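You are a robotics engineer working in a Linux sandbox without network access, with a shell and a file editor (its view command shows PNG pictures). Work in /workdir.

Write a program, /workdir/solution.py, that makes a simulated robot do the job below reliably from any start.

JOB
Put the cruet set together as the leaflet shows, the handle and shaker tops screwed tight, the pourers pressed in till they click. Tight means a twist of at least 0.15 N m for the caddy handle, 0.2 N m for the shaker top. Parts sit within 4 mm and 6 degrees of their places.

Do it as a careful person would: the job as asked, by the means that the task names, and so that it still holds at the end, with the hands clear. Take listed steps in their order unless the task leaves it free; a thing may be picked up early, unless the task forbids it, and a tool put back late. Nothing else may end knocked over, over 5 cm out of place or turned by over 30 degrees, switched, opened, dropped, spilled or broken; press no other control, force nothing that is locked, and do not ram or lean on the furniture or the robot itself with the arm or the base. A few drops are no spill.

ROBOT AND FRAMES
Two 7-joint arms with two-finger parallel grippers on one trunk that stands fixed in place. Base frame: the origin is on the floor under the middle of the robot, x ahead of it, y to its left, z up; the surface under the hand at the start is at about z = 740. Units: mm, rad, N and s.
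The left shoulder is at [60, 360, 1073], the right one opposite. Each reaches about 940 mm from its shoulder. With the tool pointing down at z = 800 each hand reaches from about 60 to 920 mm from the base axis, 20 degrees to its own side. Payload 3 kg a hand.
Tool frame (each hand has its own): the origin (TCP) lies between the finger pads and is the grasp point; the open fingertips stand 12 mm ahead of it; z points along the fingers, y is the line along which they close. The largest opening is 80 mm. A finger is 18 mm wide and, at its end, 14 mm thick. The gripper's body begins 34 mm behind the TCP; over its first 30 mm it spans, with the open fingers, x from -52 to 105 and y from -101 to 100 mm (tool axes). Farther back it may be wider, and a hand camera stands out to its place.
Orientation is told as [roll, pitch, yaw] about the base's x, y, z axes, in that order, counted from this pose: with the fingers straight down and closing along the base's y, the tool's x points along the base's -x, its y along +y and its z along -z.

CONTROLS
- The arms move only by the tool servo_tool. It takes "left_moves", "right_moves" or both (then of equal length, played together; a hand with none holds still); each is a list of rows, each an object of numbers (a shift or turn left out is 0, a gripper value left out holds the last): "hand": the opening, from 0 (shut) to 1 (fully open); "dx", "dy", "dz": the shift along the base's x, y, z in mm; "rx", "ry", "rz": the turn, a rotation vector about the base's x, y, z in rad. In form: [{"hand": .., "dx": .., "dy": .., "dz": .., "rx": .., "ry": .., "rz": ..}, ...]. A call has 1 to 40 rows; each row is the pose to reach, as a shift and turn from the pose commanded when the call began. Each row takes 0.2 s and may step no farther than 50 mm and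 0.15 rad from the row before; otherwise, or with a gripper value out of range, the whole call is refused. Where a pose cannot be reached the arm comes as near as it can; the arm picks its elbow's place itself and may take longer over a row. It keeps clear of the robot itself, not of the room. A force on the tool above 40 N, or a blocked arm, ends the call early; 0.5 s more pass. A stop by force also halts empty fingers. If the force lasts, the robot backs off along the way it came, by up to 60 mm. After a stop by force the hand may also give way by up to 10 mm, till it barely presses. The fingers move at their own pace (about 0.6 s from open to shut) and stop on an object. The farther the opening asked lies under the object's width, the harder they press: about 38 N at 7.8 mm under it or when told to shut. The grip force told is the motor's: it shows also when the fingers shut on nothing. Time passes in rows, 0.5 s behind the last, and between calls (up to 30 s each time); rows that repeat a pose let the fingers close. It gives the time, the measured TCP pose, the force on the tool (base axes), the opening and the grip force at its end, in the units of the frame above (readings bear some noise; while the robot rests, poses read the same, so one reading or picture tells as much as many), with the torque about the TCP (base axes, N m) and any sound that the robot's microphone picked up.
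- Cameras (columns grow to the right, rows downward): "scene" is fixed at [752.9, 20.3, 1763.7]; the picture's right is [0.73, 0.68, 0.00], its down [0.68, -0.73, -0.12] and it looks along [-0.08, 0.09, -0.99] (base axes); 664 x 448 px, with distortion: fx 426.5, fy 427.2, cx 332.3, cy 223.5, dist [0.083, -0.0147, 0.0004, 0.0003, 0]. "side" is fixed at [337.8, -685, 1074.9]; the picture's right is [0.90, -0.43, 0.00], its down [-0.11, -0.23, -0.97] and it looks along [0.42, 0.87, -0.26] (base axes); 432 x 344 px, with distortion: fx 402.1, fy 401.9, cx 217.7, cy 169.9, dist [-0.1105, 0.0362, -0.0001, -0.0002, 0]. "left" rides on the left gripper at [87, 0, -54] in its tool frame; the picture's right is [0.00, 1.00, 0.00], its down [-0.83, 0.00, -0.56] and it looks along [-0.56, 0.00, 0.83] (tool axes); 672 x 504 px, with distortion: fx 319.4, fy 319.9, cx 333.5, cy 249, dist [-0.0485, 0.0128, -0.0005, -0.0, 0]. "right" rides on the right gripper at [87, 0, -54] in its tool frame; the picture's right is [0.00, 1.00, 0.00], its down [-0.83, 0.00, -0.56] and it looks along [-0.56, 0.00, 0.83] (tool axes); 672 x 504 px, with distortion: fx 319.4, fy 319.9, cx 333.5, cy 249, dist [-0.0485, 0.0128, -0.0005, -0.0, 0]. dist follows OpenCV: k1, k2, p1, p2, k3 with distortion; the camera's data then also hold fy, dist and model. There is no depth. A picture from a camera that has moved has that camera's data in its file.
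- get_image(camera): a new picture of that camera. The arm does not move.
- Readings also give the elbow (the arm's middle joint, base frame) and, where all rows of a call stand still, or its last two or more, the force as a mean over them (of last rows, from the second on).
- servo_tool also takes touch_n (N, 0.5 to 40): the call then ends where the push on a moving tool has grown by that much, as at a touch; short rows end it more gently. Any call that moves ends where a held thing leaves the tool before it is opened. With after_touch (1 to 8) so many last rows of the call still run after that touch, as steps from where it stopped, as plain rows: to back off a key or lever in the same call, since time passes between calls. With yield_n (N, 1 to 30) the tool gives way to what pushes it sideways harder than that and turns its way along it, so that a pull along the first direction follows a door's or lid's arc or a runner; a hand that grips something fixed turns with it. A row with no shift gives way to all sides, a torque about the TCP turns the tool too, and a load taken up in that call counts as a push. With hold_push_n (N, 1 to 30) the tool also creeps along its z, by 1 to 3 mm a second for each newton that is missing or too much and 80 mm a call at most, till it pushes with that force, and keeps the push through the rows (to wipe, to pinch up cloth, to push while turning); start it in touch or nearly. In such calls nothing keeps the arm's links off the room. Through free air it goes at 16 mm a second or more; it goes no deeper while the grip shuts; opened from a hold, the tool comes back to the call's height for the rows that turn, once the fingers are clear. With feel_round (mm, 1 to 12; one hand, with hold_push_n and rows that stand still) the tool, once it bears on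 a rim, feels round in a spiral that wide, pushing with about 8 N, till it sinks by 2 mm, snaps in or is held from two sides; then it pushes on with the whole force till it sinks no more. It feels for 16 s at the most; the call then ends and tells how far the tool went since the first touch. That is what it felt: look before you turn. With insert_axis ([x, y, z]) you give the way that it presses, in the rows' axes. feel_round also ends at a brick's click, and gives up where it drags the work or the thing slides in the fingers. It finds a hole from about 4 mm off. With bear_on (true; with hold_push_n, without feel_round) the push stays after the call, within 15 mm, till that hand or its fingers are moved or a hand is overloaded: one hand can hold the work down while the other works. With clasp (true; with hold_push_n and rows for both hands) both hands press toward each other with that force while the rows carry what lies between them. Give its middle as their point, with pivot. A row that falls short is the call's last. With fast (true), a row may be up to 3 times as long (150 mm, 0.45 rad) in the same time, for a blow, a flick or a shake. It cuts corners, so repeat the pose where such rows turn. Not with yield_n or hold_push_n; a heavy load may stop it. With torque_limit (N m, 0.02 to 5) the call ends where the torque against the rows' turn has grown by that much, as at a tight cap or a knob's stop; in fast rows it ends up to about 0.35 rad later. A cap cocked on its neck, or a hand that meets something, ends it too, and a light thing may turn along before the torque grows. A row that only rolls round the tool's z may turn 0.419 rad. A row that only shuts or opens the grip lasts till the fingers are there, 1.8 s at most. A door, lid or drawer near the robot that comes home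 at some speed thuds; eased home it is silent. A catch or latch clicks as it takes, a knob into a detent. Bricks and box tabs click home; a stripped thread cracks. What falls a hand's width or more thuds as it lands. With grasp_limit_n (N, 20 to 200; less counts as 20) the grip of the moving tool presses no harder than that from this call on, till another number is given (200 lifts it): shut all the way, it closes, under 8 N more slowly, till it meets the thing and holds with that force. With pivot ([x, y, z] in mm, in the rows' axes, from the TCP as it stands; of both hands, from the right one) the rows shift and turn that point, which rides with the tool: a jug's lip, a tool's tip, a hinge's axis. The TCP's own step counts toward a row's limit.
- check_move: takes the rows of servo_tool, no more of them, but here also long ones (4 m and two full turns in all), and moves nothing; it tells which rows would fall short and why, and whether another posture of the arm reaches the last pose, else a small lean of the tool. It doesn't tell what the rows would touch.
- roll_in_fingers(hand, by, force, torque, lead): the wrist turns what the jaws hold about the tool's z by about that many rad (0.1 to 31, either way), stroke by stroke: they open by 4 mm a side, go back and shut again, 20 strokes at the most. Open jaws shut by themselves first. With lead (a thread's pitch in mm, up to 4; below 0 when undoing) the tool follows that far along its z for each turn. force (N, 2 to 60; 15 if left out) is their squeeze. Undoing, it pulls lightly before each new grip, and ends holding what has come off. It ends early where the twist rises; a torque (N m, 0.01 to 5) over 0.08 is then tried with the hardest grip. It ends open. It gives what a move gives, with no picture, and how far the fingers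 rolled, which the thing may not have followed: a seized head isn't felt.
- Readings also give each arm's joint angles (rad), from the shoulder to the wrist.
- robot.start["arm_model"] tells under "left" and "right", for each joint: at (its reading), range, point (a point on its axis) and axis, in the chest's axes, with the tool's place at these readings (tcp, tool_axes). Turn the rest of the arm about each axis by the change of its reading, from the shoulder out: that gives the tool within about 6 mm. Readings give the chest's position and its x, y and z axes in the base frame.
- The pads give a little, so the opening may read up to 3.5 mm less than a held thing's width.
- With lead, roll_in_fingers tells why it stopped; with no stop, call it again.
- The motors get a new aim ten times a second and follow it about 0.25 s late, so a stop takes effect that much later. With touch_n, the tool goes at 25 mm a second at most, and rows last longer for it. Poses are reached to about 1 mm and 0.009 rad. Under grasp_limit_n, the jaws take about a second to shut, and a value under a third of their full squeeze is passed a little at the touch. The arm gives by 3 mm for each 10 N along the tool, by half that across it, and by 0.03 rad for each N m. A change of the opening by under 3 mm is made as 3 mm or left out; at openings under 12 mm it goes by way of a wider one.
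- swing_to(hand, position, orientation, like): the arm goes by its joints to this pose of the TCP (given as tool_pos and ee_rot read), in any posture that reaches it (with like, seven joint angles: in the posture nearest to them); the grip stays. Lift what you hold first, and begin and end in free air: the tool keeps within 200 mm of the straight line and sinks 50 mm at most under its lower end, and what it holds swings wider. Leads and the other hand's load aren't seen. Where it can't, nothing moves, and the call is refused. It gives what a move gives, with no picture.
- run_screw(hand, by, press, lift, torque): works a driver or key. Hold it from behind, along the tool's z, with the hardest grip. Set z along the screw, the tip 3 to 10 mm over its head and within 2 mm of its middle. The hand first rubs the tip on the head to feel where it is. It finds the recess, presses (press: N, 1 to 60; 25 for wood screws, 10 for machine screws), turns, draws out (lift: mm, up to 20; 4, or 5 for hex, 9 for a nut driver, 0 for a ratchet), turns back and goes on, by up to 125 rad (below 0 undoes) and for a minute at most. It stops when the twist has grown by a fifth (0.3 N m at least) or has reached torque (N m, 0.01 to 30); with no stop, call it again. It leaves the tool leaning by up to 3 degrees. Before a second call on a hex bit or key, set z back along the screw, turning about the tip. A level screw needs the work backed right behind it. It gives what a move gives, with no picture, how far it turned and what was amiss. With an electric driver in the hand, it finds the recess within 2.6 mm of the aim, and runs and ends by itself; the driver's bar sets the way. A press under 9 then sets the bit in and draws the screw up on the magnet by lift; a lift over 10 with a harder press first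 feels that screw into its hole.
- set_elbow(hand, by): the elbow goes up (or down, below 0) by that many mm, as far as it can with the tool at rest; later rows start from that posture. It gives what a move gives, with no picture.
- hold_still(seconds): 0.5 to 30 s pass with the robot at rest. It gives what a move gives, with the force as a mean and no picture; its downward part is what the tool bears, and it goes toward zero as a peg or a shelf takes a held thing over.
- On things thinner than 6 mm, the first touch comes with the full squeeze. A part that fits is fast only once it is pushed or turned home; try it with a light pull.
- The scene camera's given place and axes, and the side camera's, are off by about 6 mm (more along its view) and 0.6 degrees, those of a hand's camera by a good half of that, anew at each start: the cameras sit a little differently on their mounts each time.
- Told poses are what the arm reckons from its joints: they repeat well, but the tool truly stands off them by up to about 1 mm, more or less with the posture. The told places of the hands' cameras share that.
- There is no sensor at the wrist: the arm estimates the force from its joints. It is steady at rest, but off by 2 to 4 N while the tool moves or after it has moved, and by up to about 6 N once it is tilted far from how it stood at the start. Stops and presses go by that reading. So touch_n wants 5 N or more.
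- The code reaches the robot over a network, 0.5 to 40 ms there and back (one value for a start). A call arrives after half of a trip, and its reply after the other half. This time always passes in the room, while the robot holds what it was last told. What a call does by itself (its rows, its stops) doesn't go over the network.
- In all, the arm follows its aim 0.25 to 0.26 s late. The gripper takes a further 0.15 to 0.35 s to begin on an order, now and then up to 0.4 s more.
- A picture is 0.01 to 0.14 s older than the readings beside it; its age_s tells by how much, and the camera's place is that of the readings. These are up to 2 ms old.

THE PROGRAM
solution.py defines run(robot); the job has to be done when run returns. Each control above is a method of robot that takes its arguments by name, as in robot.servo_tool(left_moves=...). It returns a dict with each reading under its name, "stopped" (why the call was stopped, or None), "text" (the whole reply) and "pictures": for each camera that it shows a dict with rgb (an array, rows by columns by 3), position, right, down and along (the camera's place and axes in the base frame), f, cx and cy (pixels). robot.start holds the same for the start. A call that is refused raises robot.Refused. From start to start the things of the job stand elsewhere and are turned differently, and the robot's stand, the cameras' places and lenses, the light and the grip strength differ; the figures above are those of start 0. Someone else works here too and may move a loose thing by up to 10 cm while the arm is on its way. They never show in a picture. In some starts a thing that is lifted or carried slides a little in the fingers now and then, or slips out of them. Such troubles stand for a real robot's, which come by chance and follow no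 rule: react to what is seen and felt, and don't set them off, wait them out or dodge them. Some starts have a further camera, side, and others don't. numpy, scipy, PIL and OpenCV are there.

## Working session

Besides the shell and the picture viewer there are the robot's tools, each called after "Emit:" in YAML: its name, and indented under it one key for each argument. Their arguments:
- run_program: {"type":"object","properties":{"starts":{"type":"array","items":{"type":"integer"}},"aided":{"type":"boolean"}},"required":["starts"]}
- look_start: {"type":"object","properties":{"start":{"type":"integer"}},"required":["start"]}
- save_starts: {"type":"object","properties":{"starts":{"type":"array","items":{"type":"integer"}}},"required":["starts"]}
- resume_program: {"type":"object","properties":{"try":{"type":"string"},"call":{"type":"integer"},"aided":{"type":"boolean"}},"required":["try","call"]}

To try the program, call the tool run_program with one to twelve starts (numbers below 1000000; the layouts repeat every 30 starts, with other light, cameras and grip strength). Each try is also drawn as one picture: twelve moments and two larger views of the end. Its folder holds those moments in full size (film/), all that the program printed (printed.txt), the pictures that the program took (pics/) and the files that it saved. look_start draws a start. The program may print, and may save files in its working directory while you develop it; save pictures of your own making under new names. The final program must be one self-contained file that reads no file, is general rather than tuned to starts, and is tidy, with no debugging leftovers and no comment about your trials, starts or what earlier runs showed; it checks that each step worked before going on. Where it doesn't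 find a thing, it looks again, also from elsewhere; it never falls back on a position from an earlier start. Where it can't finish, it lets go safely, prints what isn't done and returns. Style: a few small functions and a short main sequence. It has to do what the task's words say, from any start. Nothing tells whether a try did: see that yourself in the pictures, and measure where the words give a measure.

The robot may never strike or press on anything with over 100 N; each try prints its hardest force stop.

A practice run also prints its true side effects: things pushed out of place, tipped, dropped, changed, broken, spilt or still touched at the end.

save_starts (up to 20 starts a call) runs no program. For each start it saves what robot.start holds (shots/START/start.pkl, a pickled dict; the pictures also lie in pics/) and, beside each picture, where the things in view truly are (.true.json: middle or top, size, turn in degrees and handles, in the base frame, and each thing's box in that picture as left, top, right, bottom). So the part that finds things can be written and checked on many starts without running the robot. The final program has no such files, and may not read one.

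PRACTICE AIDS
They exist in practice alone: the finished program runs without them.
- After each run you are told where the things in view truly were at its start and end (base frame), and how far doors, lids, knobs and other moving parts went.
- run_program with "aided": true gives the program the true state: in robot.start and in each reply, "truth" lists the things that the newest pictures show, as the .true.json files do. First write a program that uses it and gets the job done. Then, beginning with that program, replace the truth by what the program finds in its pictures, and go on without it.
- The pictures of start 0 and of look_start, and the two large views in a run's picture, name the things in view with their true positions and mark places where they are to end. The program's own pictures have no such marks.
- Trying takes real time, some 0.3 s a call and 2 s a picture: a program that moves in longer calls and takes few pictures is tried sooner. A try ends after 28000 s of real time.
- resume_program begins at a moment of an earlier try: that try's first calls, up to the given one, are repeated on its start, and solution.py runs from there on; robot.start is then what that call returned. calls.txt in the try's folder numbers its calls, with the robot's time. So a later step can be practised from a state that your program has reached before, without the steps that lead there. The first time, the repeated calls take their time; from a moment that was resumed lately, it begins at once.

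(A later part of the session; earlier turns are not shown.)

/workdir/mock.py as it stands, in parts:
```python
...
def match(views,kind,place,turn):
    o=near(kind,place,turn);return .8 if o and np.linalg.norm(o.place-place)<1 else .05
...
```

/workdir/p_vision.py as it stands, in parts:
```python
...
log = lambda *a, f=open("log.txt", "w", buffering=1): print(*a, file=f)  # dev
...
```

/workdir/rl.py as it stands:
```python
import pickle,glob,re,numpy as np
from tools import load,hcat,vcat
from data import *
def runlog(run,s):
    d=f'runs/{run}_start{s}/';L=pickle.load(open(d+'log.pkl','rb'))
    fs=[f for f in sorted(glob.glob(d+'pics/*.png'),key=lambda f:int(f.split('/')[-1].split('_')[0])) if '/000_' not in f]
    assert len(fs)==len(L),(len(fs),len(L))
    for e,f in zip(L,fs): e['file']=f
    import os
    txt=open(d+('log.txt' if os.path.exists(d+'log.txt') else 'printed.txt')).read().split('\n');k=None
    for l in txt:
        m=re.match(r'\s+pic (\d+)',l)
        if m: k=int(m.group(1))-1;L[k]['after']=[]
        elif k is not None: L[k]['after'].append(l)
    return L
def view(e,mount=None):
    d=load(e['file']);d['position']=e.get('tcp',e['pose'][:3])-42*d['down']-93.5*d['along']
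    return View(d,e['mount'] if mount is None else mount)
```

Emit:
run_program:
  starts: [124,131,133,128,141,211,219,222,226,227,233,235]
  aided: true

```text
start 124: the program ran to its end; ended at 1399 s after 882 calls; force stops 0; side effects: none; picture: runs/028_start124/film.png
truly, at the start (base frame, mm): caddy base middle [643.0, 60.0, 774.0], turned -40.0 degrees; gallery plate middle [647.0, 362.0, 759.0], turned -75.0 degrees; oil bottle middle [750.0, -142.0, 806.0], turned 90.0 degrees; vinegar bottle middle [751.0, -242.0, 806.0], turned 90.0 degrees; shaker jar middle [675.0, -142.0, 790.0], turned 90.0 degrees; shaker jar middle [676.0, -242.0, 790.0], turned 90.0 degrees; caddy handle middle [777.0, 286.0, 804.0], turned 105.0 degrees; pourer middle [740.0, 433.0, 775.0], turned 105.0 degrees; pourer middle [759.0, 361.0, 775.0], turned 105.0 degrees; shaker top middle [604.0, -143.0, 754.0], turned 90.0 degrees; shaker top middle [605.0, -243.0, 754.0], turned 90.0 degrees; grey bottle tray middle [678.0, -192.0, 747.0], turned -90.0 degrees; grey caddy tray middle [677.0, 344.0, 750.0], turned -75.0 degrees
truly, at the end (base frame, mm): caddy base middle [424.0, 96.0, 774.0], turned -21.0 degrees; gallery plate middle [425.0, 96.0, 794.0], turned -21.0 degrees; oil bottle middle [401.0, 147.0, 817.0], turned -180.0 degrees; vinegar bottle middle [447.0, 46.0, 817.0], turned 56.0 degrees; shaker jar middle [475.0, 120.0, 801.0], turned 79.0 degrees; shaker jar middle [374.0, 74.0, 801.0], turned -102.0 degrees; caddy handle middle [424.0, 96.0, 857.0], turned 137.0 degrees; pourer middle [447.0, 46.0, 892.0], turned 91.0 degrees; pourer middle [401.0, 147.0, 892.0], turned 112.0 degrees; shaker top middle [475.0, 120.0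, 844.0], turned -105.0 degrees; shaker top middle [374.0, 74.0, 844.0], turned 81.0 degrees; grey caddy tray middle [677.0, 344.0, 750.0], turned -75.0 degrees
The cruet set is assembled.

start 131: the program ran to its end; ended at 1507 s after 941 calls; force stops 0; side effects: none; picture: runs/028_start131/film.png
truly, at the start (base frame, mm): caddy base middle [718.0, 99.0, 774.0], turned 171.0 degrees; gallery plate middle [746.0, 433.0, 759.0], turned -86.0 degrees; oil bottle middle [852.0, -74.0, 806.0], turned 98.0 degrees; vinegar bottle middle [867.0, -172.0, 806.0], turned 98.0 degrees; shaker jar middle [778.0, -84.0, 790.0], turned 98.0 degrees; shaker jar middle [792.0, -183.0, 790.0], turned 98.0 degrees; caddy handle middle [860.0, 333.0, 804.0], turned 94.0 degrees; pourer middle [851.0, 484.0, 775.0], turned 94.0 degrees; pourer middle [856.0, 410.0, 775.0], turned 94.0 degrees; shaker top middle [708.0, -95.0, 754.0], turned 98.0 degrees; shaker top middle [722.0, -194.0, 754.0], turned 98.0 degrees; grey bottle tray middle [787.0, -134.0, 747.0], turned -82.0 degrees; grey caddy tray middle [773.0, 409.0, 750.0], turned -86.0 degrees
truly, at the end (base frame, mm): caddy base middle [533.0, 160.0, 774.0], turned 135.0 degrees; gallery plate middle [534.0, 159.0, 794.0], turned -45.0 degrees; oil bottle middle [533.0, 214.0, 817.0], turned 120.0 degrees; vinegar bottle middle [534.0, 103.0, 817.0], turned 145.0 degrees; shaker jar middle [589.0, 160.0, 801.0], turned 52.0 degrees; shaker jar middle [479.0, 160.0, 801.0], turned -118.0 degrees; caddy handle middle [533.0, 160.0, 857.0], turned 130.0 degrees; pourer middle [534.0, 103.0, 892.0], turned 134.0 degrees; pourer middle [533.0, 214.0, 892.0], turned 39.0 degrees; shaker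 top middle [589.0, 160.0, 844.0], turned -128.0 degrees; shaker top middle [479.0, 160.0, 844.0], turned 74.0 degrees
Trouble: the right hand fell short
The cruet set is assembled.

start 133: the program ran to its end; ended at 1409 s after 874 calls; force stops 0; side effects: none; picture: runs/028_start133/film.png
truly, at the start (base frame, mm): caddy base middle [575.0, 9.0, 774.0], turned 33.0 degrees; gallery plate middle [600.0, 293.0, 759.0], turned -83.0 degrees; oil bottle middle [726.0, -181.0, 806.0], turned 90.0 degrees; vinegar bottle middle [725.0, -281.0, 806.0], turned 90.0 degrees; shaker jar middle [651.0, -181.0, 790.0], turned 90.0 degrees; shaker jar middle [650.0, -281.0, 790.0], turned 90.0 degrees; caddy handle middle [718.0, 199.0, 804.0], turned 97.0 degrees; pourer middle [702.0, 350.0, 775.0], turned 97.0 degrees; pourer middle [710.0, 275.0, 775.0], turned 97.0 degrees; shaker top middle [580.0, -180.0, 754.0], turned 90.0 degrees; shaker top middle [579.0, -280.0, 754.0], turned 90.0 degrees; grey caddy tray middle [627.0, 271.0, 750.0], turned -83.0 degrees; grey bottle tray middle [653.0, -231.0, 747.0], turned -90.0 degrees; cruet leaflet middle [919.0, 40.0, 873.0], turned -91.0 degrees; tea towel middle [790.0, -499.0, 763.0], its own corners [[923.0, -412.0, 762.0], [906.0, -496.0, 741.0], [693.0, -536.0, 741.0], [814.0, -472.0, 785.0]], 24% lying open
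truly, at the end (base frame, mm): caddy base middle [402.0, 43.0, 774.0], turned 59.0 degrees; gallery plate middle [402.0, 43.0, 794.0], turned -31.0 degrees; oil bottle middle [388.0, 97.0, 817.0], turned 159.0 degrees; vinegar bottle middle [415.0, -10.0, 817.0], turned 44.0 degrees; shaker jar middle [455.0, 58.0, 801.0], turned 57.0 degrees; shaker jar middle [348.0, 31.0, 801.0], turned -143.0 degrees; caddy handle middle [402.0, 43.0, 857.0], turned 115.0 degrees; pourer middle [415.0, -10.0, 892.0], turned 75.0 degrees; pourer middle [388.0, 97.0, 892.0], turned 98.0 degrees; shaker top middle [455.0, 58.0, 844.0], turned -123.0 degrees; shaker top middle [348.0, 31.0, 844.0], turned 33.0 degrees; grey caddy tray middle [627.0, 271.0, 750.0], turned -83.0 degrees; grey bottle tray middle [653.0, -231.0, 747.0], turned -90.0 degrees
The cruet set is assembled.

start 128: the program ran to its end; ended at 1440 s after 905 calls; force stops 0; side effects: none; picture: runs/028_start128/film.png
truly, at the start (base frame, mm): caddy base middle [643.0, 45.0, 774.0], turned 25.0 degrees; gallery plate middle [613.0, 311.0, 759.0], turned -92.0 degrees; oil bottle middle [729.0, -159.0, 806.0], turned 90.0 degrees; vinegar bottle middle [728.0, -259.0, 806.0], turned 90.0 degrees; shaker jar middle [654.0, -159.0, 790.0], turned 90.0 degrees; shaker jar middle [653.0, -259.0, 790.0], turned 90.0 degrees; caddy handle middle [716.0, 200.0, 804.0], turned 88.0 degrees; pourer middle [723.0, 352.0, 775.0], turned 88.0 degrees; pourer middle [720.0, 277.0, 775.0], turned 88.0 degrees; shaker top middle [583.0, -159.0, 754.0], turned 90.0 degrees; shaker top middle [582.0, -259.0, 754.0], turned 90.0 degrees; grey caddy tray middle [637.0, 285.0, 750.0], turned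 -92.0 degrees; cruet leaflet middle [882.0, 150.0, 873.0], turned -90.0 degrees; grey bottle tray middle [656.0, -209.0, 747.0], turned -90.0 degrees; tea towel middle [790.0, -499.0, 763.0], its own corners [[923.0, -412.0, 762.0], [906.0, -496.0, 741.0], [693.0, -536.0, 741.0], [813.0, -472.0, 785.0]], 24% lying open
truly, at the end (base frame, mm): caddy base middle [415.0, 68.0, 774.0], turned 57.0 degrees; gallery plate middle [414.0, 67.0, 794.0], turned -33.0 degrees; oil bottle middle [403.0, 121.0, 817.0], turned 159.0 degrees; vinegar bottle middle [425.0, 14.0, 817.0], turned 44.0 degrees; shaker jar middle [469.0, 79.0, 801.0], turned 39.0 degrees; shaker jar middle [360.0, 56.0, 801.0], turned -165.0 degrees; caddy handle middle [415.0, 68.0, 857.0], turned 95.0 degrees; pourer middle [425.0, 14.0, 892.0], turned 53.0 degrees; pourer middle [403.0, 121.0, 892.0], turned 28.0 degrees; shaker top middle [469.0, 79.0, 844.0], turned -150.0 degrees; shaker top middle [360.0, 56.0, 844.0], turned 16.0 degrees; grey caddy tray middle [637.0, 285.0, 750.0], turned -92.0 degrees
Trouble: the gallery plate slipped in the fingers
The cruet set is assembled.

start 141: the program ran to its end; ended at 1376 s after 859 calls; force stops 1, the hardest at 40 N; side effects: none; picture: runs/028_start141/film.png
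truly, at the start (base frame, mm): caddy base middle [756.0, 79.0, 774.0], turned -78.0 degrees; gallery plate middle [698.0, 354.0, 759.0], turned -86.0 degrees; oil bottle middle [801.0, -111.0, 806.0], turned 91.0 degrees; vinegar bottle middle [804.0, -211.0, 806.0], turned 91.0 degrees; shaker jar middle [726.0, -113.0, 790.0], turned 91.0 degrees; shaker jar middle [729.0, -213.0, 790.0], turned 91.0 degrees; caddy handle middle [812.0, 254.0, 804.0], turned 94.0 degrees; pourer middle [803.0, 406.0, 775.0], turned 94.0 degrees; pourer middle [808.0, 331.0, 775.0], turned 94.0 degrees; shaker top middle [655.0, -115.0, 754.0], turned 91.0 degrees; shaker top middle [658.0, -215.0, 754.0], turned 91.0 degrees; grey bottle tray middle [729.0, -163.0, 747.0], turned -89.0 degrees; grey caddy tray middle [725.0, 331.0, 750.0], turned -86.0 degrees
truly, at the end (base frame, mm): caddy base middle [486.0, 106.0, 774.0], turned -48.0 degrees; gallery plate middle [485.0, 105.0, 794.0], turned -49.0 degrees; oil bottle middle [489.0, 160.0, 817.0], turned 149.0 degrees; vinegar bottle middle [481.0, 51.0, 817.0], turned 37.0 degrees; shaker jar middle [540.0, 103.0, 801.0], turned 40.0 degrees; shaker jar middle [430.0, 110.0, 801.0], turned -138.0 degrees; caddy handle middle [486.0, 106.0, 857.0], turned 118.0 degrees; pourer middle [481.0, 51.0, 892.0], turned 135.0 degrees; pourer middle [489.0, 160.0, 892.0], turned 155.0 degrees; shaker top middle [540.0, 103.0, 844.0], turned -140.0 degrees; shaker top middle [430.0, 110.0, 844.0], turned 47.0 degrees
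The cruet set is assembled.

start 211: the program ran to its end; ended at 1426 s after 904 calls; force stops 0; side effects: none; picture: runs/028_start211/film.png
truly, at the start (base frame, mm): caddy base middle [791.0, 91.0, 774.0], turned -84.0 degrees; gallery plate middle [708.0, 363.0, 759.0], turned -103.0 degrees; oil bottle middle [802.0, -130.0, 806.0], turned 98.0 degrees; vinegar bottle middle [816.0, -229.0, 806.0], turned 98.0 degrees; shaker jar middle [728.0, -141.0, 790.0], turned 98.0 degrees; shaker jar middle [742.0, -240.0, 790.0], turned 98.0 degrees; caddy handle middle [788.0, 234.0, 804.0], turned 77.0 degrees; pourer middle [824.0, 382.0, 775.0], turned 77.0 degrees; pourer middle [807.0, 309.0, 775.0], turned 77.0 degrees; shaker top middle [657.0, -151.0, 754.0], turned 98.0 degrees; shaker top middle [671.0, -250.0, 754.0], turned 98.0 degrees; grey bottle tray middle [737.0, -190.0, 747.0], turned -82.0 degrees; grey caddy tray middle [727.0, 333.0, 750.0], turned -103.0 degrees
truly, at the end (base frame, mm): caddy base middle [460.0, 6.0, 774.0], turned -129.0 degrees; gallery plate middle [461.0, 6.0, 794.0], turned -39.0 degrees; oil bottle middle [455.0, 60.0, 817.0], turned 170.0 degrees; vinegar bottle middle [466.0, -49.0, 817.0], turned 42.0 degrees; shaker jar middle [516.0, 12.0, 801.0], turned -1.0 degrees; shaker jar middle [405.0, 0.0, 801.0], turned -119.0 degrees; caddy handle middle [460.0, 6.0, 857.0], turned 91.0 degrees; pourer middle [466.0, -49.0, 892.0], turned 44.0 degrees; pourer middle [455.0, 60.0, 892.0], turned 23.0 degrees; shaker top middle [516.0, 12.0, 844.0], turned 176.0 degrees; shaker top middle [405.0, 0.0, 844.0], turned 57.0 degrees
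The cruet set is assembled.

start 219: the program ran to its end; ended at 1424 s after 890 calls; force stops 0; side effects: none; picture: runs/028_start219/film.png
truly, at the start (base frame, mm): caddy base middle [657.0, 97.0, 774.0], turned 156.0 degrees; gallery plate middle [659.0, 357.0, 759.0], turned -87.0 degrees; oil bottle middle [767.0, -137.0, 806.0], turned 86.0 degrees; vinegar bottle middle [760.0, -236.0, 806.0], turned 86.0 degrees; shaker jar middle [692.0, -131.0, 790.0], turned 86.0 degrees; shaker jar middle [685.0, -231.0, 790.0], turned 86.0 degrees; caddy handle middle [771.0, 256.0, 804.0], turned 93.0 degrees; pourer middle [764.0, 408.0, 775.0], turned 93.0 degrees; pourer middle [768.0, 333.0, 775.0], turned 93.0 degrees; shaker top middle [621.0, -126.0, 754.0], turned 86.0 degrees; shaker top middle [614.0, -226.0, 754.0], turned 86.0 degrees; grey bottle tray middle [691.0, -181.0, 747.0], turned -94.0 degrees; grey caddy tray middle [685.0, 334.0, 750.0], turned -87.0 degrees; tea towel middle [840.0, -449.0, 763.0], its own corners [[973.0, -362.0, 762.0], [956.0, -446.0, 741.0], [743.0, -486.0, 741.0], [863.0, -422.0, 785.0]], 24% lying open
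truly, at the end (base frame, mm): caddy base middle [443.0, 99.0, 774.0], turned 141.0 degrees; gallery plate middle [443.0, 99.0, 794.0], turned -39.0 degrees; oil bottle middle [437.0, 154.0, 817.0], turned 155.0 degrees; vinegar bottle middle [448.0, 43.0, 817.0], turned 38.0 degrees; shaker jar middle [498.0, 106.0, 801.0], turned 52.0 degrees; shaker jar middle [388.0, 94.0, 801.0], turned -145.0 degrees; caddy handle middle [443.0, 99.0, 857.0], turned 109.0 degrees; pourer middle [448.0, 43.0, 892.0], turned 59.0 degrees; pourer middle [437.0, 154.0, 892.0], turned 82.0 degrees; shaker top middle [498.0, 106.0, 844.0], turned -128.0 degrees; shaker top middle [388.0, 94.0, 844.0], turned 27.0 degrees; grey caddy tray middle [685.0, 334.0, 750.0], turned -87.0 degrees
Trouble: the vinegar bottle slipped in the fingers
The cruet set is assembled.

start 222: the program ran to its end; ended at 1429 s after 908 calls; force stops 0; side effects: none; picture: runs/028_start222/film.png
truly, at the start (base frame, mm): caddy base middle [720.0, 114.0, 774.0], turned -54.0 degrees; gallery plate middle [710.0, 390.0, 759.0], turned -90.0 degrees; oil bottle middle [813.0, -80.0, 806.0], turned 90.0 degrees; vinegar bottle middle [814.0, -180.0, 806.0], turned 90.0 degrees; shaker jar middle [738.0, -80.0, 790.0], turned 90.0 degrees; shaker jar middle [739.0, -180.0, 790.0], turned 90.0 degrees; caddy handle middle [817.0, 283.0, 804.0], turned 90.0 degrees; pourer middle [818.0, 435.0, 775.0], turned 90.0 degrees; pourer middle [818.0, 360.0, 775.0], turned 90.0 degrees; shaker top middle [667.0, -81.0, 754.0], turned 90.0 degrees; shaker top middle [668.0, -181.0, 754.0], turned 90.0 degrees; grey bottle tray middle [740.0, -130.0, 747.0], turned -90.0 degrees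; grey caddy tray middle [735.0, 365.0, 750.0], turned -90.0 degrees; tea towel middle [890.0, -399.0, 763.0], its own corners [[1023.0, -312.0, 762.0], [1006.0, -396.0, 741.0], [793.0, -436.0, 741.0], [913.0, -372.0, 785.0]], 24% lying open
truly, at the end (base frame, mm): caddy base middle [494.0, 144.0, 774.0], turned -31.0 degrees; gallery plate middle [493.0, 144.0, 794.0], turned -31.0 degrees; oil bottle middle [480.0, 198.0, 817.0], turned 55.0 degrees; vinegar bottle middle [507.0, 91.0, 817.0], turned 43.0 degrees; shaker jar middle [547.0, 158.0, 801.0], turned 60.0 degrees; shaker jar middle [439.0, 132.0, 801.0], turned -118.0 degrees; caddy handle middle [494.0, 144.0, 857.0], turned 117.0 degrees; pourer middle [507.0, 91.0, 892.0], turned 50.0 degrees; pourer middle [480.0, 198.0, 892.0], turned 37.0 degrees; shaker top middle [547.0, 158.0, 844.0], turned -119.0 degrees; shaker top middle [439.0, 132.0, 844.0], turned 61.0 degrees
Trouble: the gallery plate slipped in the fingers
The cruet set is assembled.

start 226: the program ran to its end; ended at 1396 s after 875 calls; force stops 0; side effects: none; picture: runs/028_start226/film.png
truly, at the start (base frame, mm): caddy base middle [664.0, 19.0, 774.0], turned -165.0 degrees; gallery plate middle [703.0, 298.0, 759.0], turned -81.0 degrees; oil bottle middle [819.0, -158.0, 806.0], turned 93.0 degrees; vinegar bottle middle [824.0, -257.0, 806.0], turned 93.0 degrees; shaker jar middle [744.0, -162.0, 790.0], turned 93.0 degrees; shaker jar middle [750.0, -262.0, 790.0], turned 93.0 degrees; caddy handle middle [826.0, 210.0, 804.0], turned 99.0 degrees; pourer middle [802.0, 360.0, 775.0], turned 99.0 degrees; pourer middle [815.0, 286.0, 775.0], turned 99.0 degrees; shaker top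 middle [673.0, -166.0, 754.0], turned 93.0 degrees; shaker top middle [679.0, -266.0, 754.0], turned 93.0 degrees; grey caddy tray middle [732.0, 277.0, 750.0], turned -81.0 degrees; grey bottle tray middle [749.0, -212.0, 747.0], turned -87.0 degrees
truly, at the end (base frame, mm): caddy base middle [496.0, 53.0, 774.0], turned -118.0 degrees; gallery plate middle [496.0, 53.0, 794.0], turned -28.0 degrees; oil bottle middle [480.0, 105.0, 817.0], turned 178.0 degrees; vinegar bottle middle [513.0, 0.0, 817.0], turned 47.0 degrees; shaker jar middle [549.0, 70.0, 801.0], turned 60.0 degrees; shaker jar middle [444.0, 37.0, 801.0], turned -120.0 degrees; caddy handle middle [496.0, 53.0, 857.0], turned 130.0 degrees; pourer middle [513.0, 0.0, 892.0], turned 78.0 degrees; pourer middle [480.0, 105.0, 892.0], turned 100.0 degrees; shaker top middle [549.0, 70.0, 844.0], turned -123.0 degrees; shaker top middle [444.0, 37.0, 844.0], turned 74.0 degrees
The cruet set is assembled.

start 227: the program ran to its end; ended at 1464 s after 904 calls; force stops 0; side effects: none; picture: runs/028_start227/film.png
truly, at the start (base frame, mm): caddy base middle [628.0, 55.0, 774.0], turned 5.0 degrees; gallery plate middle [660.0, 340.0, 759.0], turned -90.0 degrees; oil bottle middle [759.0, -136.0, 806.0], turned 88.0 degrees; vinegar bottle middle [755.0, -236.0, 806.0], turned 88.0 degrees; shaker jar middle [684.0, -133.0, 790.0], turned 88.0 degrees; shaker jar middle [680.0, -233.0, 790.0], turned 88.0 degrees; caddy handle middle [767.0, 233.0, 804.0], turned 90.0 degrees; pourer middle [768.0, 385.0, 775.0], turned 90.0 degrees; pourer middle [768.0, 310.0, 775.0], turned 90.0 degrees; shaker top middle [613.0, -130.0, 754.0], turned 88.0 degrees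; shaker top middle [609.0, -230.0, 754.0], turned 88.0 degrees; grey bottle tray middle [684.0, -183.0, 747.0], turned -92.0 degrees; grey caddy tray middle [685.0, 315.0, 750.0], turned -90.0 degrees; tea towel middle [840.0, -449.0, 763.0], its own corners [[973.0, -362.0, 762.0], [956.0, -446.0, 741.0], [743.0, -486.0, 741.0], [863.0, -422.0, 785.0]], 24% lying open
truly, at the end (base frame, mm): caddy base middle [443.0, 86.0, 774.0], turned -39.0 degrees; gallery plate middle [443.0, 86.0, 794.0], turned -39.0 degrees; oil bottle middle [437.0, 141.0, 817.0], turned 145.0 degrees; vinegar bottle middle [448.0, 31.0, 817.0], turned 42.0 degrees; shaker jar middle [497.0, 92.0, 801.0], turned 56.0 degrees; shaker jar middle [387.0, 81.0, 801.0], turned -131.0 degrees; caddy handle middle [443.0, 86.0, 857.0], turned 102.0 degrees; pourer middle [448.0, 31.0, 892.0], turned 55.0 degrees; pourer middle [437.0, 141.0, 892.0], turned 33.0 degrees; shaker top middle [497.0, 92.0, 844.0], turned -118.0 degrees; shaker top middle [387.0, 81.0, 844.0], turned 49.0 degrees; grey caddy tray middle [685.0, 315.0, 750.0], turned -90.0 degrees
Trouble: the first jar slipped in the fingers
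The cruet set is assembled.

start 233: the program ran to its end; ended at 1398 s after 895 calls; force stops 0; side effects: none; picture: runs/028_start233/film.png
truly, at the start (base frame, mm): caddy base middle [625.0, 72.0, 774.0], turned -152.0 degrees; gallery plate middle [659.0, 340.0, 759.0], turned -92.0 degrees; oil bottle middle [752.0, -170.0, 806.0], turned 90.0 degrees; vinegar bottle middle [753.0, -270.0, 806.0], turned 90.0 degrees; shaker jar middle [677.0, -170.0, 790.0], turned 90.0 degrees; shaker jar middle [678.0, -270.0, 790.0], turned 90.0 degrees; caddy handle middle [763.0, 229.0, 804.0], turned 88.0 degrees; pourer middle [769.0, 381.0, 775.0], turned 88.0 degrees; pourer middle [766.0, 306.0, 775.0], turned 88.0 degrees; shaker top middle [606.0, -171.0, 754.0], turned 90.0 degrees; shaker top middle [607.0, -271.0, 754.0], turned 90.0 degrees; grey bottle tray middle [680.0, -220.0, 747.0], turned -90.0 degrees; grey caddy tray middle [683.0, 314.0, 750.0], turned -92.0 degrees
truly, at the end (base frame, mm): caddy base middle [436.0, 73.0, 774.0], turned -136.0 degrees; gallery plate middle [436.0, 73.0, 794.0], turned -46.0 degrees; oil bottle middle [437.0, 128.0, 817.0], turned 148.0 degrees; vinegar bottle middle [435.0, 18.0, 817.0], turned 32.0 degrees; shaker jar middle [491.0, 73.0, 801.0], turned 28.0 degrees; shaker jar middle [380.0, 74.0, 801.0], turned -159.0 degrees; caddy handle middle [436.0, 73.0, 857.0], turned 98.0 degrees; pourer middle [435.0, 18.0, 892.0], turned 37.0 degrees; pourer middle [437.0, 128.0, 892.0], turned 16.0 degrees; shaker top middle [491.0, 73.0, 844.0], turned -145.0 degrees; shaker top middle [380.0, 74.0, 844.0], turned 38.0 degrees; grey caddy tray middle [683.0, 314.0, 750.0],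 turned -92.0 degrees
The cruet set is assembled.

start 235: the program ran to its end; ended at 1402 s after 864 calls; force stops 0; side effects: none; picture: runs/028_start235/film.png
truly, at the start (base frame, mm): caddy base middle [642.0, 63.0, 774.0], turned -69.0 degrees; gallery plate middle [651.0, 357.0, 759.0], turned -82.0 degrees; oil bottle middle [773.0, -130.0, 806.0], turned 92.0 degrees; vinegar bottle middle [776.0, -230.0, 806.0], turned 92.0 degrees; shaker jar middle [698.0, -132.0, 790.0], turned 92.0 degrees; shaker jar middle [701.0, -232.0, 790.0], turned 92.0 degrees; caddy handle middle [772.0, 266.0, 804.0], turned 98.0 degrees; pourer middle [751.0, 417.0, 775.0], turned 98.0 degrees; pourer middle [762.0, 343.0, 775.0], turned 98.0 degrees; shaker top middle [627.0, -134.0, 754.0], turned 92.0 degrees; shaker top middle [630.0, -234.0, 754.0], turned 92.0 degrees; grey bottle tray middle [702.0, -182.0, 747.0], turned -88.0 degrees; grey caddy tray middle [679.0, 336.0, 750.0], turned -82.0 degrees; tea towel middle [840.0, -449.0, 763.0], its own corners [[973.0, -362.0, 762.0], [956.0, -446.0, 741.0], [743.0, -486.0, 741.0], [863.0, -422.0, 785.0]], 24% lying open
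truly, at the end (base frame, mm): caddy base middle [462.0, 98.0, 774.0], turned -38.0 degrees; gallery plate middle [462.0, 97.0, 794.0], turned -38.0 degrees; oil bottle middle [456.0, 152.0, 817.0], turned 161.0 degrees; vinegar bottle middle [469.0, 41.0, 817.0], turned 46.0 degrees; shaker jar middle [517.0, 104.0, 801.0], turned 54.0 degrees; shaker jar middle [408.0, 91.0, 801.0], turned -125.0 degrees; caddy handle middle [462.0, 98.0, 857.0], turned 119.0 degrees; pourer middle [469.0, 41.0, 892.0], turned 65.0 degrees; pourer middle [456.0, 152.0, 892.0], turned 88.0 degrees; shaker top middle [517.0, 104.0, 844.0], turned -126.0 degrees; shaker top middle [408.0, 91.0, 844.0], turned 59.0 degrees; grey caddy tray middle [679.0, 336.0, 750.0], turned -82.0 degrees
The cruet set is assembled.
```

```bash
cd /workdir; for s in 128 222 131 219 227; do echo "--- $s"; grep -B7 -A3 "TROUBLE" runs/028_start$s/log.txt | grep -v " pic \|search" | cut -c1-330; done; echo; grep -h "miss" runs/02[68]_start*/log.txt | cut -c1-330; grep -B3 -A2 "above 40\|40 N\|exceed" runs/028_start141/log.txt | cut -c1-300
```

```text
--- 128
     T gallery plate err [-0.03 -0.57  0.8 ] true [613.0, 311.0, 759.0] yaw -92.0 tilt 0
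   measure gallery plate 0.58 [613.05 310.49 756.03] [0.08 0.06 0.22] [-0.04  0.09  0.  ]
     T gallery plate err [ 0.05 -0.51  1.03] true [613.0, 311.0, 759.0] yaw -92.0 tilt 0
 grasp gallery plate 171.4 [613.   311.   760.4    0.     0.    -0.82] 65.1 41.1
 carry gallery plate 171.4 [780 780 780 780 780 780 780 780 780 780 801 819 819 819 819] [401.07  62.28   0.     0.     0.     0.23]
   stop 175.6 [583.1  275.7  781.2    0.01   0.    -0.44] [-0.6 -2.3 -2.6] stopped in row 3 (left hand): the held thing left the tool; the commanded pose is now the measured one []
TROUBLE the gallery plate slipped in the fingers
 carry gallery plate 175.6 [787 787 787 787 787 787 787 787 787] [391.73 343.58   0.     0.01   0.    -0.44]
===== gallery plate 183.0
--- 222
     T gallery plate err [-0.2   0.17  1.08] true [710.0, 390.0, 759.0] yaw -90.0 tilt 0
   measure gallery plate 0.56 [709.9  390.22 756.04] [ 0.09  0.05 -0.04] [-0.01  0.04  0.04]
     T gallery plate err [-0.1   0.22  1.04] true [710.0, 390.0, 759.0] yaw -90.0 tilt 0
 grasp gallery plate 166.6 [710.1  390.2  759.6    0.01   0.    -0.78] 65.2 37.9
 carry gallery plate 166.6 [780 780 780 780 780 780 780 780 780 780 780 819 819 819 819] [486.6  142.14   0.     0.     0.     0.21]
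   stop 170.9 [680.1  356.9  780.3    0.    -0.    -0.45] [ 0.6 -0.7 -0.3] stopped in row 3 (left hand): the held thing left the tool; the commanded pose is now the measured one []
TROUBLE the gallery plate slipped in the fingers
 carry gallery plate 170.9 [786 786 786 786 786 786 786 786 786 786] [477.49 423.32   0.     0.    -0.    -0.45]
===== gallery plate 178.2
--- 131
   measure oil bottle 0.74 [851.68 -73.87 745.  ] [0.35 0.15 0.  ] [0. 0. 0.]
     T oil bottle err [-0.32  0.13  0.  ] true [852.0, -74.0, 806.0] yaw 98.0 tilt 0
 grasp oil bottle 1075.9 [851.   -73.9  863.4   -0.    -0.36  -0.  ] 22.4 29.8
 carry oil bottle 1075.9 [886 886 886 886 886 886 886 886 886 886 886 886 886 886 886 886 894 923 923 923 923] [531.43 214.8    0.    -0.    -0.36  -0.8 ]
   miss [680.8  172.1  888.    -0.    -0.35  -0.65] [674.45 182.75 886.9   -0.    -0.36  -0.67] ['right_joint angles: [-2.11, -1.51, 1.827, 0.417, 0.967, 1.428, 1.312]', 'right hand out of reach, approached as far as the arm can: row 2 (row 2: the arm is stretched; short by 12.0 mm and 0.017 rad)']
   miss [679.4  173.3  887.3   -0.    -0.35  -0.65] [674.45 182.75 886.9   -0.    -0.36  -0.67] ['right_joint angles: [-2.093, -1.506, 1.831, 0.443, 0.965, 1.422, 1.307]', 'right hand out of reach, approached as far as the arm can: row 1 (row 1: the arm is stretched; short by 11.0 mm and 0.017 rad)']
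TROUBLE the right hand fell short
 carry oil bottle 1099.5 [886 886 886 916 916 916 911 886 886 886 886 886 886 886 886] [ 516.62 -124.46    0.     -0.     -0.35   -0.65]
   stop 1129.5 [ 517.4  -124.2   858.7     0.     -0.36   -0.65] [ 2.  -0.2  1.7] stopped in row 10 (right hand): the force on the tool changed by as much as was asked; the commanded pose now lies on the row's line, as far along as the tool got []
===== oil bottle 1136.3
--- 219
     T vinegar bottle err [-0.44 -0.09  0.  ] true [760.0, -236.0, 806.0] yaw 86.0 tilt 0
   measure vinegar bottle 0.72 [ 759.51 -236.13  745.  ] [-0.05 -0.05  0.  ] [0. 0. 0.]
     T vinegar bottle err [-0.49 -0.13  0.  ] true [760.0, -236.0, 806.0] yaw 86.0 tilt 0
 grasp vinegar bottle 1148.3 [ 760.2  -236.2   862.8     0.      0.      0.01] 22.6 41.0
 carry vinegar bottle 1148.3 [886 886 886 886 886 886 886 886 886 886 886 886 886 886 886 886 922 922 922] [448.62  43.75   0.     0.     0.    -0.79]
   stop 1150.3 [ 760.   -236.    886.3     0.      0.      0.01] [-1.  -1.  -1.4] stopped in row 2 (right hand): the held thing left the tool; the commanded pose is now the measured one []
TROUBLE the vinegar bottle slipped in the fingers
===== vinegar bottle 1158.9
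--- 227
   measure first jar 0.61 [ 683.17 -132.2   745.  ] [-0.27 -0.33  0.  ] [0. 0. 0.]
     T first jar err [-0.83  0.8   0.  ] true [684.0, -133.0, 790.0] yaw 88.0 tilt 0
   measure first jar 0.57 [ 683.09 -132.25  745.  ] [-0.08 -0.04  0.  ] [0. 0. 0.]
     T first jar err [-0.91  0.75  0.  ] true [684.0, -133.0, 790.0] yaw 88.0 tilt 0
 grasp first jar 520.8 [ 683.2 -132.   819.9   -0.    -0.     0. ] 37.4 28.2
 carry first jar 520.8 [843 843 843 843 843 843 843 843 843 889 889 889 884 879] [495.82  90.44   0.     0.    -0.     0.65]
TROUBLE the first jar slipped in the fingers
 carry first jar 522.0 [870 870 872 872 872 870 870 870 870 870 870 870] [ 418.42 -186.08    0.     -0.     -0.      0.  ]
   stop 546.2 [ 418.5 -186.4  838.1   -0.    -0.     0. ] [-0.3  1.4  1.2] stopped in row 13 (right hand): the force on the tool changed by as much as was asked; the commanded pose now lies on the row's line, as far along as the tool got []
===== first jar 552.5

   miss [552.2   56.3  846.    -0.01   0.     0.55] [552.7   58.6  851.5    0.     0.     0.56] ['right_joint angles: [0.436, 0.613, 0.288, 1.834, -0.26, 0.738, 0.316]']
   miss [551.5   60.2  941.    -0.    -0.     0.06] [552.2   60.1  945.06  -0.    -0.     0.06] ['right_joint angles: [0.508, 0.443, 0.222, 1.817, -0.127, 0.892, 0.731]']
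   miss [587.8  159.6  940.3    0.    -0.     0.06] [589.   160.4  945.04   0.    -0.     0.06] ['right_joint angles: [-1.672, -1.148, 1.937, 1.25, 1.047, 1.388, 0.284]']
   miss [680.8  172.1  888.    -0.    -0.35  -0.65] [674.45 182.75 886.9   -0.    -0.36  -0.67] ['right_joint angles: [-2.11, -1.51, 1.827, 0.417, 0.967, 1.428, 1.312]', 'right hand out of reach, approached as far as the arm can: row 2 (row 2: the arm is stretched; short by 12.0 mm and 0.017 rad)']
   miss [679.4  173.3  887.3   -0.    -0.35  -0.65] [674.45 182.75 886.9   -0.    -0.36  -0.67] ['right_joint angles: [-2.093, -1.506, 1.831, 0.443, 0.965, 1.422, 1.307]', 'right hand out of reach, approached as far as the arm can: row 1 (row 1: the arm is stretched; short by 11.0 mm and 0.017 rad)']
   miss [497.3  104.3  940.4    0.    -0.     0.16] [498.3  105.7  945.05   0.    -0.     0.16] ['right_joint angles: [-1.325, -0.894, 1.904, 1.792, 0.927, 1.173, 0.122]']
   miss [497.1   91.6  847.1   -0.     0.     0.64] [498.8   92.8  851.5    0.     0.     0.64] ['right_joint angles: [0.461, 0.583, 0.36, 1.902, -0.3, 0.714, 0.356]']
   pic 57 left 436.3
   measure handle 0.73 [480.19 104.81 799.27] [ 0.29 -0.89 -0.77] [0. 0. 0.]
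     T handle err [-0.73 -0.23  0.27] true [481.0, 105.0, 858.0] yaw 53.0 tilt 0
   stop 438.3 [480.1  104.7  906.4    0.     0.     0.86] [ 0.2 -0.4 -1.4] stopped in row 1 (left hand): the force on the tool passed its limit at 40 N (the readings are from after the stop); the commanded pose is now the measured one []
   stroke 445.6 9 3.0 0.35 [481.2  103.8  881.9    0.     0.    -2.15] [ 1.7 -0.7  9. ] [0.09 0.2  0.05]
   pic 58 left 452.7
```

```bash
cd /workdir && python3 t12.py 028 124 131 133 128 141 211 219 222 226 227 233 235 | python3 -c "
import sys,re
for l in sys.stdin:
    t=l.split()
    if len(t)>6:
        m=re.findall(r'(?:\[(\d+)N (-?\d+)\])?(-?\d+)\((-?\d+)\)',l)
        z=[int(x[2]) for x in m if not x[0]]
        print(' '.join(t[:4])[:22],'start',z[-1] if z else 0,'|',' '.join(f'[{a}N {b}]{int(c)-z[-1]}' for a,b,c,d in m[-6:]))
"
```

```text
124 handle: 0(0) [9N start 0 | [9N 6]2180 [9N 4]2180 [12N 9]2181 [12N 10]2181 [12N 28]2181 [12N 28]2182
124 top of the start 0 | [9N 63]489 [9N 48]532 [22N 14]540 [22N 15]540 [22N 29]541 [22N 28]541
124 top of the start 179 | [9N 63]503 [9N 26]522 [22N 15]527 [22N 11]534 [22N 28]534 [22N 29]534
131 handle: 0(0) [9N start 0 | [9N 17]2167 [9N 4]2167 [12N 1]2168 [12N 1]2167 [12N 28]2168 [12N 28]2170
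131 top of the start 0 | [9N 48]525 [22N 28]540 [22N 13]540 [22N 7]540 [22N 29]539 [22N 28]539
131 top of the start 175 | [9N 62]484 [9N 45]521 [22N 14]526 [22N 15]527 [22N 29]534 [22N 28]534
133 handle: 0(0) [9N start 0 | [9N 172]2059 [9N 137]2177 [12N 2]2177 [12N 1]2177 [12N 28]2179 [12N 28]2179
133 top of the start 0 | [9N 35]522 [9N 12]522 [22N 15]536 [22N 22]539 [22N 29]540 [22N 29]540
133 top of the start 180 | [9N 48]519 [22N 28]540 [22N 11]540 [22N 2]541 [22N 28]541 [22N 29]544
128 handle: 0(0) [9N start 0 | [9N 23]2172 [9N 2]2178 [12N 0]2178 [12N 1]2181 [12N 28]2190 [12N 27]2191
128 top of the start 0 | [9N 63]491 [9N 48]525 [22N 23]540 [22N 3]540 [22N 28]539 [22N 28]540
128 top of the start 171 | [9N 48]521 [22N 28]538 [22N 17]539 [22N 6]540 [22N 28]540 [22N 29]539
141 handle: 0(0) [9N start 0 | [9N 172]2006 [9N 147]2153 [12N 16]2165 [12N 1]2169 [12N 28]2170 [12N 28]2171
141 top of the start 0 | [9N 63]491 [9N 47]531 [22N 15]539 [22N 19]539 [22N 28]540 [22N 29]540
141 top of the start 180 | [9N 63]491 [9N 44]523 [22N 7]531 [22N 8]534 [22N 28]535 [22N 28]535
211 handle: 0(0) [9N start 0 | [9N 171]2057 [9N 138]2179 [12N 5]2180 [12N 2]2180 [12N 28]2180 [12N 28]2181
211 top of the start 0 | [22N 11]540 [22N 28]540 [22N 28]541 [22N 16]540 [22N 28]540 [22N 29]540
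211 top of the start 181 | [9N 62]483 [9N 48]523 [22N 16]529 [22N 3]534 [22N 28]539 [22N 28]540
219 handle: 0(0) [9N start 0 | [9N 121]2178 [9N 5]2186 [12N 3]2186 [12N 1]2187 [12N 28]2189 [12N 28]2191
219 top of the start 0 | [9N 63]493 [9N 47]531 [22N 11]540 [22N 2]540 [22N 28]541 [22N 28]540
219 top of the start 186 | [9N 62]496 [9N 48]527 [22N 28]539 [22N 1]541 [22N 28]542 [22N 28]542
222 handle: 0(0) [9N start 0 | [9N 119]2180 [9N 1]2182 [12N 1]2183 [12N 0]2184 [12N 28]2186 [12N 28]2187
222 top of the start 0 | [9N 29]526 [9N 18]527 [22N 19]540 [22N 5]540 [22N 28]540 [22N 28]540
222 top of the start 182 | [9N 63]474 [9N 63]522 [22N 11]531 [22N 17]535 [22N 28]538 [22N 28]540
226 handle: 0(0) [9N start 0 | [9N 2]2180 [9N 1]2183 [12N 1]2183 [12N 1]2184 [12N 29]2184 [12N 28]2185
226 top of the start 0 | [9N 48]525 [22N 18]539 [22N 29]539 [22N 3]539 [22N 29]539 [22N 28]539
226 top of the start 169 | [9N 63]482 [9N 47]525 [22N 27]529 [22N 3]532 [22N 29]536 [22N 28]535
227 handle: 0(0) [9N start 0 | [9N 128]2180 [9N 5]2180 [12N 14]2181 [12N 3]2181 [12N 28]2183 [12N 28]2184
227 top of the start 0 | [9N 63]493 [9N 48]527 [22N 11]539 [22N 5]539 [22N 28]540 [22N 28]539
227 top of the start 187 | [9N 63]494 [9N 47]522 [22N 19]539 [22N 3]538 [22N 28]538 [22N 29]539
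233 handle: 0(0) [9N start 0 | [9N 19]2165 [9N 4]2168 [12N 1]2168 [12N 2]2169 [12N 28]2172 [12N 28]2179
233 top of the start 0 | [9N 47]528 [22N 28]539 [22N 4]540 [22N 2]540 [22N 28]540 [22N 28]540
233 top of the start 173 | [9N 48]519 [22N 28]531 [22N 11]532 [22N 13]532 [22N 28]538 [22N 28]537
235 handle: 0(0) [9N start 0 | [9N 121]2177 [9N 5]2177 [12N 1]2178 [12N 1]2178 [12N 28]2180 [12N 28]2180
235 top of the start 0 | [9N 34]523 [9N 14]528 [22N 20]540 [22N 19]539 [22N 28]540 [22N 29]540
235 top of the start 179 | [9N 63]493 [9N 48]524 [22N 11]534 [22N 13]534 [22N 29]534 [22N 28]536
```

```bash
cd /workdir && grep -B4 -A1 "passed its limit" runs/02[1368]_start*/log.txt | grep -v " pic \|search" | cut -c1-260; cat > t20.py <<'E'
import re,glob,numpy as np
for f in sorted(glob.glob('runs/02[68]_start*/log.txt')):
    out=[];cur=''
    for l in open(f):
        if l.startswith('====='): cur=l.split()[1][:3];new=True
        m=re.match(r' caddy ([\d.]+) \[(.*?)\] \[(.*?)\]',l)
        if m and new:
            p=np.array(m.group(2).split(),float);y=float(m.group(3).split()[2]);new=False
            out.append(f"{cur}:{y-np.degrees(np.arctan2(p[1]+360,p[0]-60)-1.55):.0f}")
    print(f[5:18],' '.join(out[:14]))
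E
python3 t20.py
```

```text
runs/021_start16/log.txt-     T handle err [-0.39 -0.09 -2.91] true [491.0, 326.0, 753.0] yaw 165.0 tilt 87
runs/021_start16/log.txt-   measure handle 0.5 [477.05 268.41 751.52] [-0.14 -0.04  1.  ] [ 0.9  -0.11 -0.04]
runs/021_start16/log.txt-     T handle err [-0.49 -0.15 -0.97] true [491.0, 326.0, 753.0] yaw 165.0 tilt 87
runs/021_start16/log.txt:   stop 467.1 [502.4  372.1  752.6   -0.     0.     1.32] [-1.2  0.5  3.5] stopped in row 3 (left hand): the force on the tool passed its limit at 40 N (the readings are from after the stop); the commanded pose is now the measured one 
--
runs/021_start16/log.txt-     T handle err [-0.46 -0.78 -0.16] true [486.0, 321.0, 753.0] yaw 170.0 tilt 87
runs/021_start16/log.txt-   measure handle 0.61 [476.8  262.09 750.81] [-0.22  0.23 -0.24] [ 0.52 -0.86 -0.13]
runs/021_start16/log.txt-     T handle err [-0.58 -0.59  0.26] true [486.0, 321.0, 753.0] yaw 170.0 tilt 87
runs/021_start16/log.txt:   stop 554.7 [495.  366.8 752.5   0.    0.    1.4] [-0.5  0.1  0.7] stopped in row 1 (left hand): the force on the tool passed its limit at 40 N (the readings are from after the stop); the commanded pose is now the measured one []
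runs/021_start16/log.txt- grasp handle 554.7 [495.  366.8 752.5   0.    0.    1.4] 33.3 0.0
--
runs/021_start16/log.txt-     T handle err [ 0.11  0.01 -0.89] true [488.0, 325.0, 753.0] yaw 168.0 tilt 87
runs/021_start16/log.txt-   measure handle 0.63 [478.17 267.04 750.77] [ 0.37  0.12 -0.66] [ 1.8  -0.34  0.25]
runs/021_start16/log.txt-     T handle err [0.21 0.12 0.33] true [488.0, 325.0, 753.0] yaw 168.0 tilt 87
runs/021_start16/log.txt:   stop 677.7 [497.9  371.6  752.5    0.     0.     1.38] [ 0.   1.2 -0.6] stopped in row 1 (left hand): the force on the tool passed its limit at 40 N (the readings are from after the stop); the commanded pose is now the measured one 
runs/021_start16/log.txt- grasp handle 677.7 [497.9  371.6  752.5    0.     0.     1.38] 37.8 0.0
--
runs/021_start16/log.txt-     T handle err [ 0.23 -0.59  0.01] true [489.0, 323.0, 753.0] yaw 168.0 tilt 87
runs/021_start16/log.txt-   measure handle 0.61 [478.85 264.42 750.89] [ 0.03  0.07 -0.85] [ 1.16 -0.25  0.05]
runs/021_start16/log.txt-     T handle err [ 0.2  -0.55  0.39] true [489.0, 323.0, 753.0] yaw 168.0 tilt 87
runs/021_start16/log.txt:   stop 800.2 [499.7  368.1  752.5    0.     0.     1.38] [-1.1  0.4 -0.4] stopped in row 1 (left hand): the force on the tool passed its limit at 40 N (the readings are from after the stop); the commanded pose is now the measured one 
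runs/021_start16/log.txt- grasp handle 800.2 [499.7  368.1  752.5    0.     0.     1.38] 44.2 0.0
--
runs/021_start16/log.txt-     T handle err [-0.37 -0.2  -3.  ] true [488.0, 323.0, 753.0] yaw 166.0 tilt 87
runs/021_start16/log.txt-   measure handle 0.56 [475.01 265.09 751.3 ] [-0.03 -0.07  1.32] [ 1.61 -0.25 -0.04]
runs/021_start16/log.txt-     T handle err [-0.37 -0.3  -0.01] true [488.0, 323.0, 753.0] yaw 166.0 tilt 87
runs/021_start16/log.txt:   stop 834.8 [499.9  367.9  752.4    0.    -0.01   1.33] [-0.6  0.6 -0.7] stopped in row 3 (left hand): the force on the tool passed its limit at 54 N (the readings are from after the stop); the commanded pose is now the measured one 
--
runs/021_start2/log.txt-   stroke 461.7 9 1.71 0.35 [473.7  -63.3  905.3    0.     0.    -0.21] [-1.2 -0.8  0. ] [ 0.13 -0.31 -0.2 ]
runs/021_start2/log.txt-   measure handle 0.64 [473.37 -63.21 798.38] [-0.33  0.09 -0.55] [0. 0. 0.]
runs/021_start2/log.txt-     T handle err [ 0.49 -0.36  0.38] true [473.0, -63.0, 857.0] yaw -173.0 tilt 0
runs/021_start2/log.txt:   stop 467.5 [473.3  -63.2  906.1   -0.     0.01   1.5 ] [-1.9  1.2  0. ] stopped in row 1 (left hand): the force on the tool passed its limit at 40 N (the readings are from after the stop); the commanded pose is now the measured one [
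runs/021_start2/log.txt-   stroke 473.7 9 3.0 0.35 [475.3 -64.  881.9   0.   -0.   -1.5] [ 3.  -0.7  8. ] [-0.09  0.03 -0.01]
--
runs/023_start12/log.txt-   stroke 449.1 9 1.85 0.35 [491.7  143.2  905.4    0.    -0.    -0.93] [-0.1  0.3 -1.1] [ 0.21 -0.04  0.13]
runs/023_start12/log.txt-   measure handle 0.69 [491.74 142.55 798.68] [ 0.04 -0.65 -0.19] [0. 0. 0.]
runs/023_start12/log.txt-     T handle err [-0.2  -0.44  0.68] true [492.0, 143.0, 857.0] yaw 138.0 tilt 0
runs/023_start12/log.txt:   stop 455.8 [491.7  141.9  906.3    0.     0.     0.92] [-1.4 -0.1 -0.9] stopped in row 1 (left hand): the force on the tool passed its limit at 42 N (the readings are from after the stop); the commanded pose is now the measured one 
runs/023_start12/log.txt-   stroke 458.9 9 0.68 0.35 [492.5  141.5  881.9   -0.    -0.     0.25] [-1.3  0.3  9. ] [0.07 0.09 0.13]
--
runs/026_start26/log.txt-   stroke 428.7 9 2.99 0.35 [388.4  103.3  905.9    0.     0.    -2.26] [-4.   3.4 11.2] [-0.09 -0.06 -0.08]
runs/026_start26/log.txt-   measure handle 0.64 [387.27 102.68 799.24] [-0.13 -1.02 -0.18] [0. 0. 0.]
runs/026_start26/log.txt-     T handle err [-0.98  0.33  0.24] true [388.0, 102.0, 858.0] yaw 44.0 tilt 0
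runs/026_start26/log.txt:   stop 437.9 [386.7  102.4  906.3    0.01   0.     0.73] [-1.   1.1  0.7] stopped in row 1 (left hand): the force on the tool passed its limit at 40 N (the readings are from after the stop); the commanded pose is now the measured one 
runs/026_start26/log.txt-   stroke 443.6 9 2.99 0.35 [388.2  103.   905.9    0.    -0.    -2.26] [-0.1  3.7  9.5] [0.   0.02 0.04]
--
runs/028_start141/log.txt-   stroke 428.8 9 3.0 0.35 [480.8  105.5  905.2    0.     0.    -2.14] [ 4.  -1.7  7.7] [0.11 0.33 0.02]
runs/028_start141/log.txt-   measure handle 0.73 [480.19 104.81 799.27] [ 0.29 -0.89 -0.77] [0. 0. 0.]
runs/028_start141/log.txt-     T handle err [-0.73 -0.23  0.27] true [481.0, 105.0, 858.0] yaw 53.0 tilt 0
runs/028_start141/log.txt:   stop 438.3 [480.1  104.7  906.4    0.     0.     0.86] [ 0.2 -0.4 -1.4] stopped in row 1 (left hand): the force on the tool passed its limit at 40 N (the readings are from after the stop); the commanded pose is now the measured one
runs/028_start141/log.txt-   stroke 445.6 9 3.0 0.35 [481.2  103.8  881.9    0.     0.    -2.15] [ 1.7 -0.7  9. ] [0.09 0.2  0.05]
026_start16/l gal:6 han:5 han:5 fir:0 sec:1 top:0 top:0 top:-5 oil:-6 vin:-6 pou:-6 pou:-6 pou:-6
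026_start17/l gal:6 gal:6 han:6 fir:-11 fir:-11 sec:-10 top:-10 top:-10 oil:-11 vin:-11 pou:-10 pou:-10
026_start19/l gal:5 han:5 fir:-13 sec:-13 top:-13 top:-13 top:-13 oil:-13 vin:-13 vin:-13 pou:-13 pou:-13 pou:-13 pou:-14
026_start26/l gal:6 han:6 fir:11 sec:10 top:11 top:10 top:10 top:10 top:11 top:10 top:11 top:11 top:11 top:10
026_start27/l gal:6 han:6 fir:-14 sec:-14 sec:-14 sec:-14 sec:-14 sec:-14 sec:-14 sec:-14 sec:-14 sec:-14 sec:-14 sec:-14
026_start28/l gal:6 han:6 han:6 fir:9 sec:9 top:9 top:9 top:9 oil:8 vin:8 pou:9 pou:9
026_start29/l gal:6 han:6 fir:10 sec:10 top:10 top:10 oil:9 vin:9 pou:10 pou:9
026_start31/l gal:6 han:6 fir:-0 sec:-0 top:-0 top:-3 oil:-3 vin:-3 pou:-3 pou:-3
026_start33/l gal:17 han:17 fir:10 sec:10 top:10 top:10 oil:10 vin:10 pou:10 pou:10
026_start35/l gal:6 han:6 fir:11 sec:11 top:11 top:11 oil:11 vin:11 pou:11 pou:11
026_start37/l gal:6 han:6 fir:-24 sec:-24 top:-24 top:-23 oil:-24 vin:-24 pou:-24 pou:-24
026_start40/l gal:6 han:6 fir:-27 sec:0 top:0 top:0 oil:-0 vin:-0 pou:1 pou:0
028_start124/ gal:7 han:7 fir:17 sec:17 top:17 top:17 oil:17 vin:17 pou:17 pou:17
028_start128/ gal:6 gal:6 han:6 fir:9 sec:9 top:9 top:6 oil:5 vin:5 pou:5 pou:5
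028_start131/ gal:6 han:6 fir:-3 sec:-3 top:-3 top:-2 oil:-3 oil:-3 vin:-3 pou:-3 pou:-3
028_start133/ gal:6 han:7 fir:9 sec:9 top:9 top:9 oil:8 vin:8 pou:8 pou:8
028_start141/ gal:6 han:6 fir:-7 sec:-7 top:-7 top:-7 oil:-8 vin:-8 pou:-8 pou:-8
028_start211/ gal:10 han:10 fir:7 sec:7 top:7 top:7 oil:7 vin:7 pou:7 pou:7
028_start219/ gal:6 han:5 fir:0 sec:0 top:0 top:0 oil:-0 vin:-0 vin:-0 pou:-0 pou:-0
028_start222/ gal:6 gal:5 han:6 fir:8 sec:8 top:8 top:8 oil:8 vin:8 pou:8 pou:8
028_start226/ gal:6 han:6 fir:17 sec:17 top:17 top:18 oil:17 vin:17 pou:17 pou:17
028_start227/ gal:6 han:6 fir:0 fir:0 sec:0 top:-0 top:0 oil:-0 vin:-0 pou:-0 pou:-0
028_start233/ gal:6 han:6 fir:-6 sec:-6 top:-6 top:-6 oil:-6 vin:-6 pou:-6 pou:-6
028_start235/ gal:6 han:6 fir:3 sec:3 top:3 top:3 oil:2 vin:2 pou:2 pou:2
```

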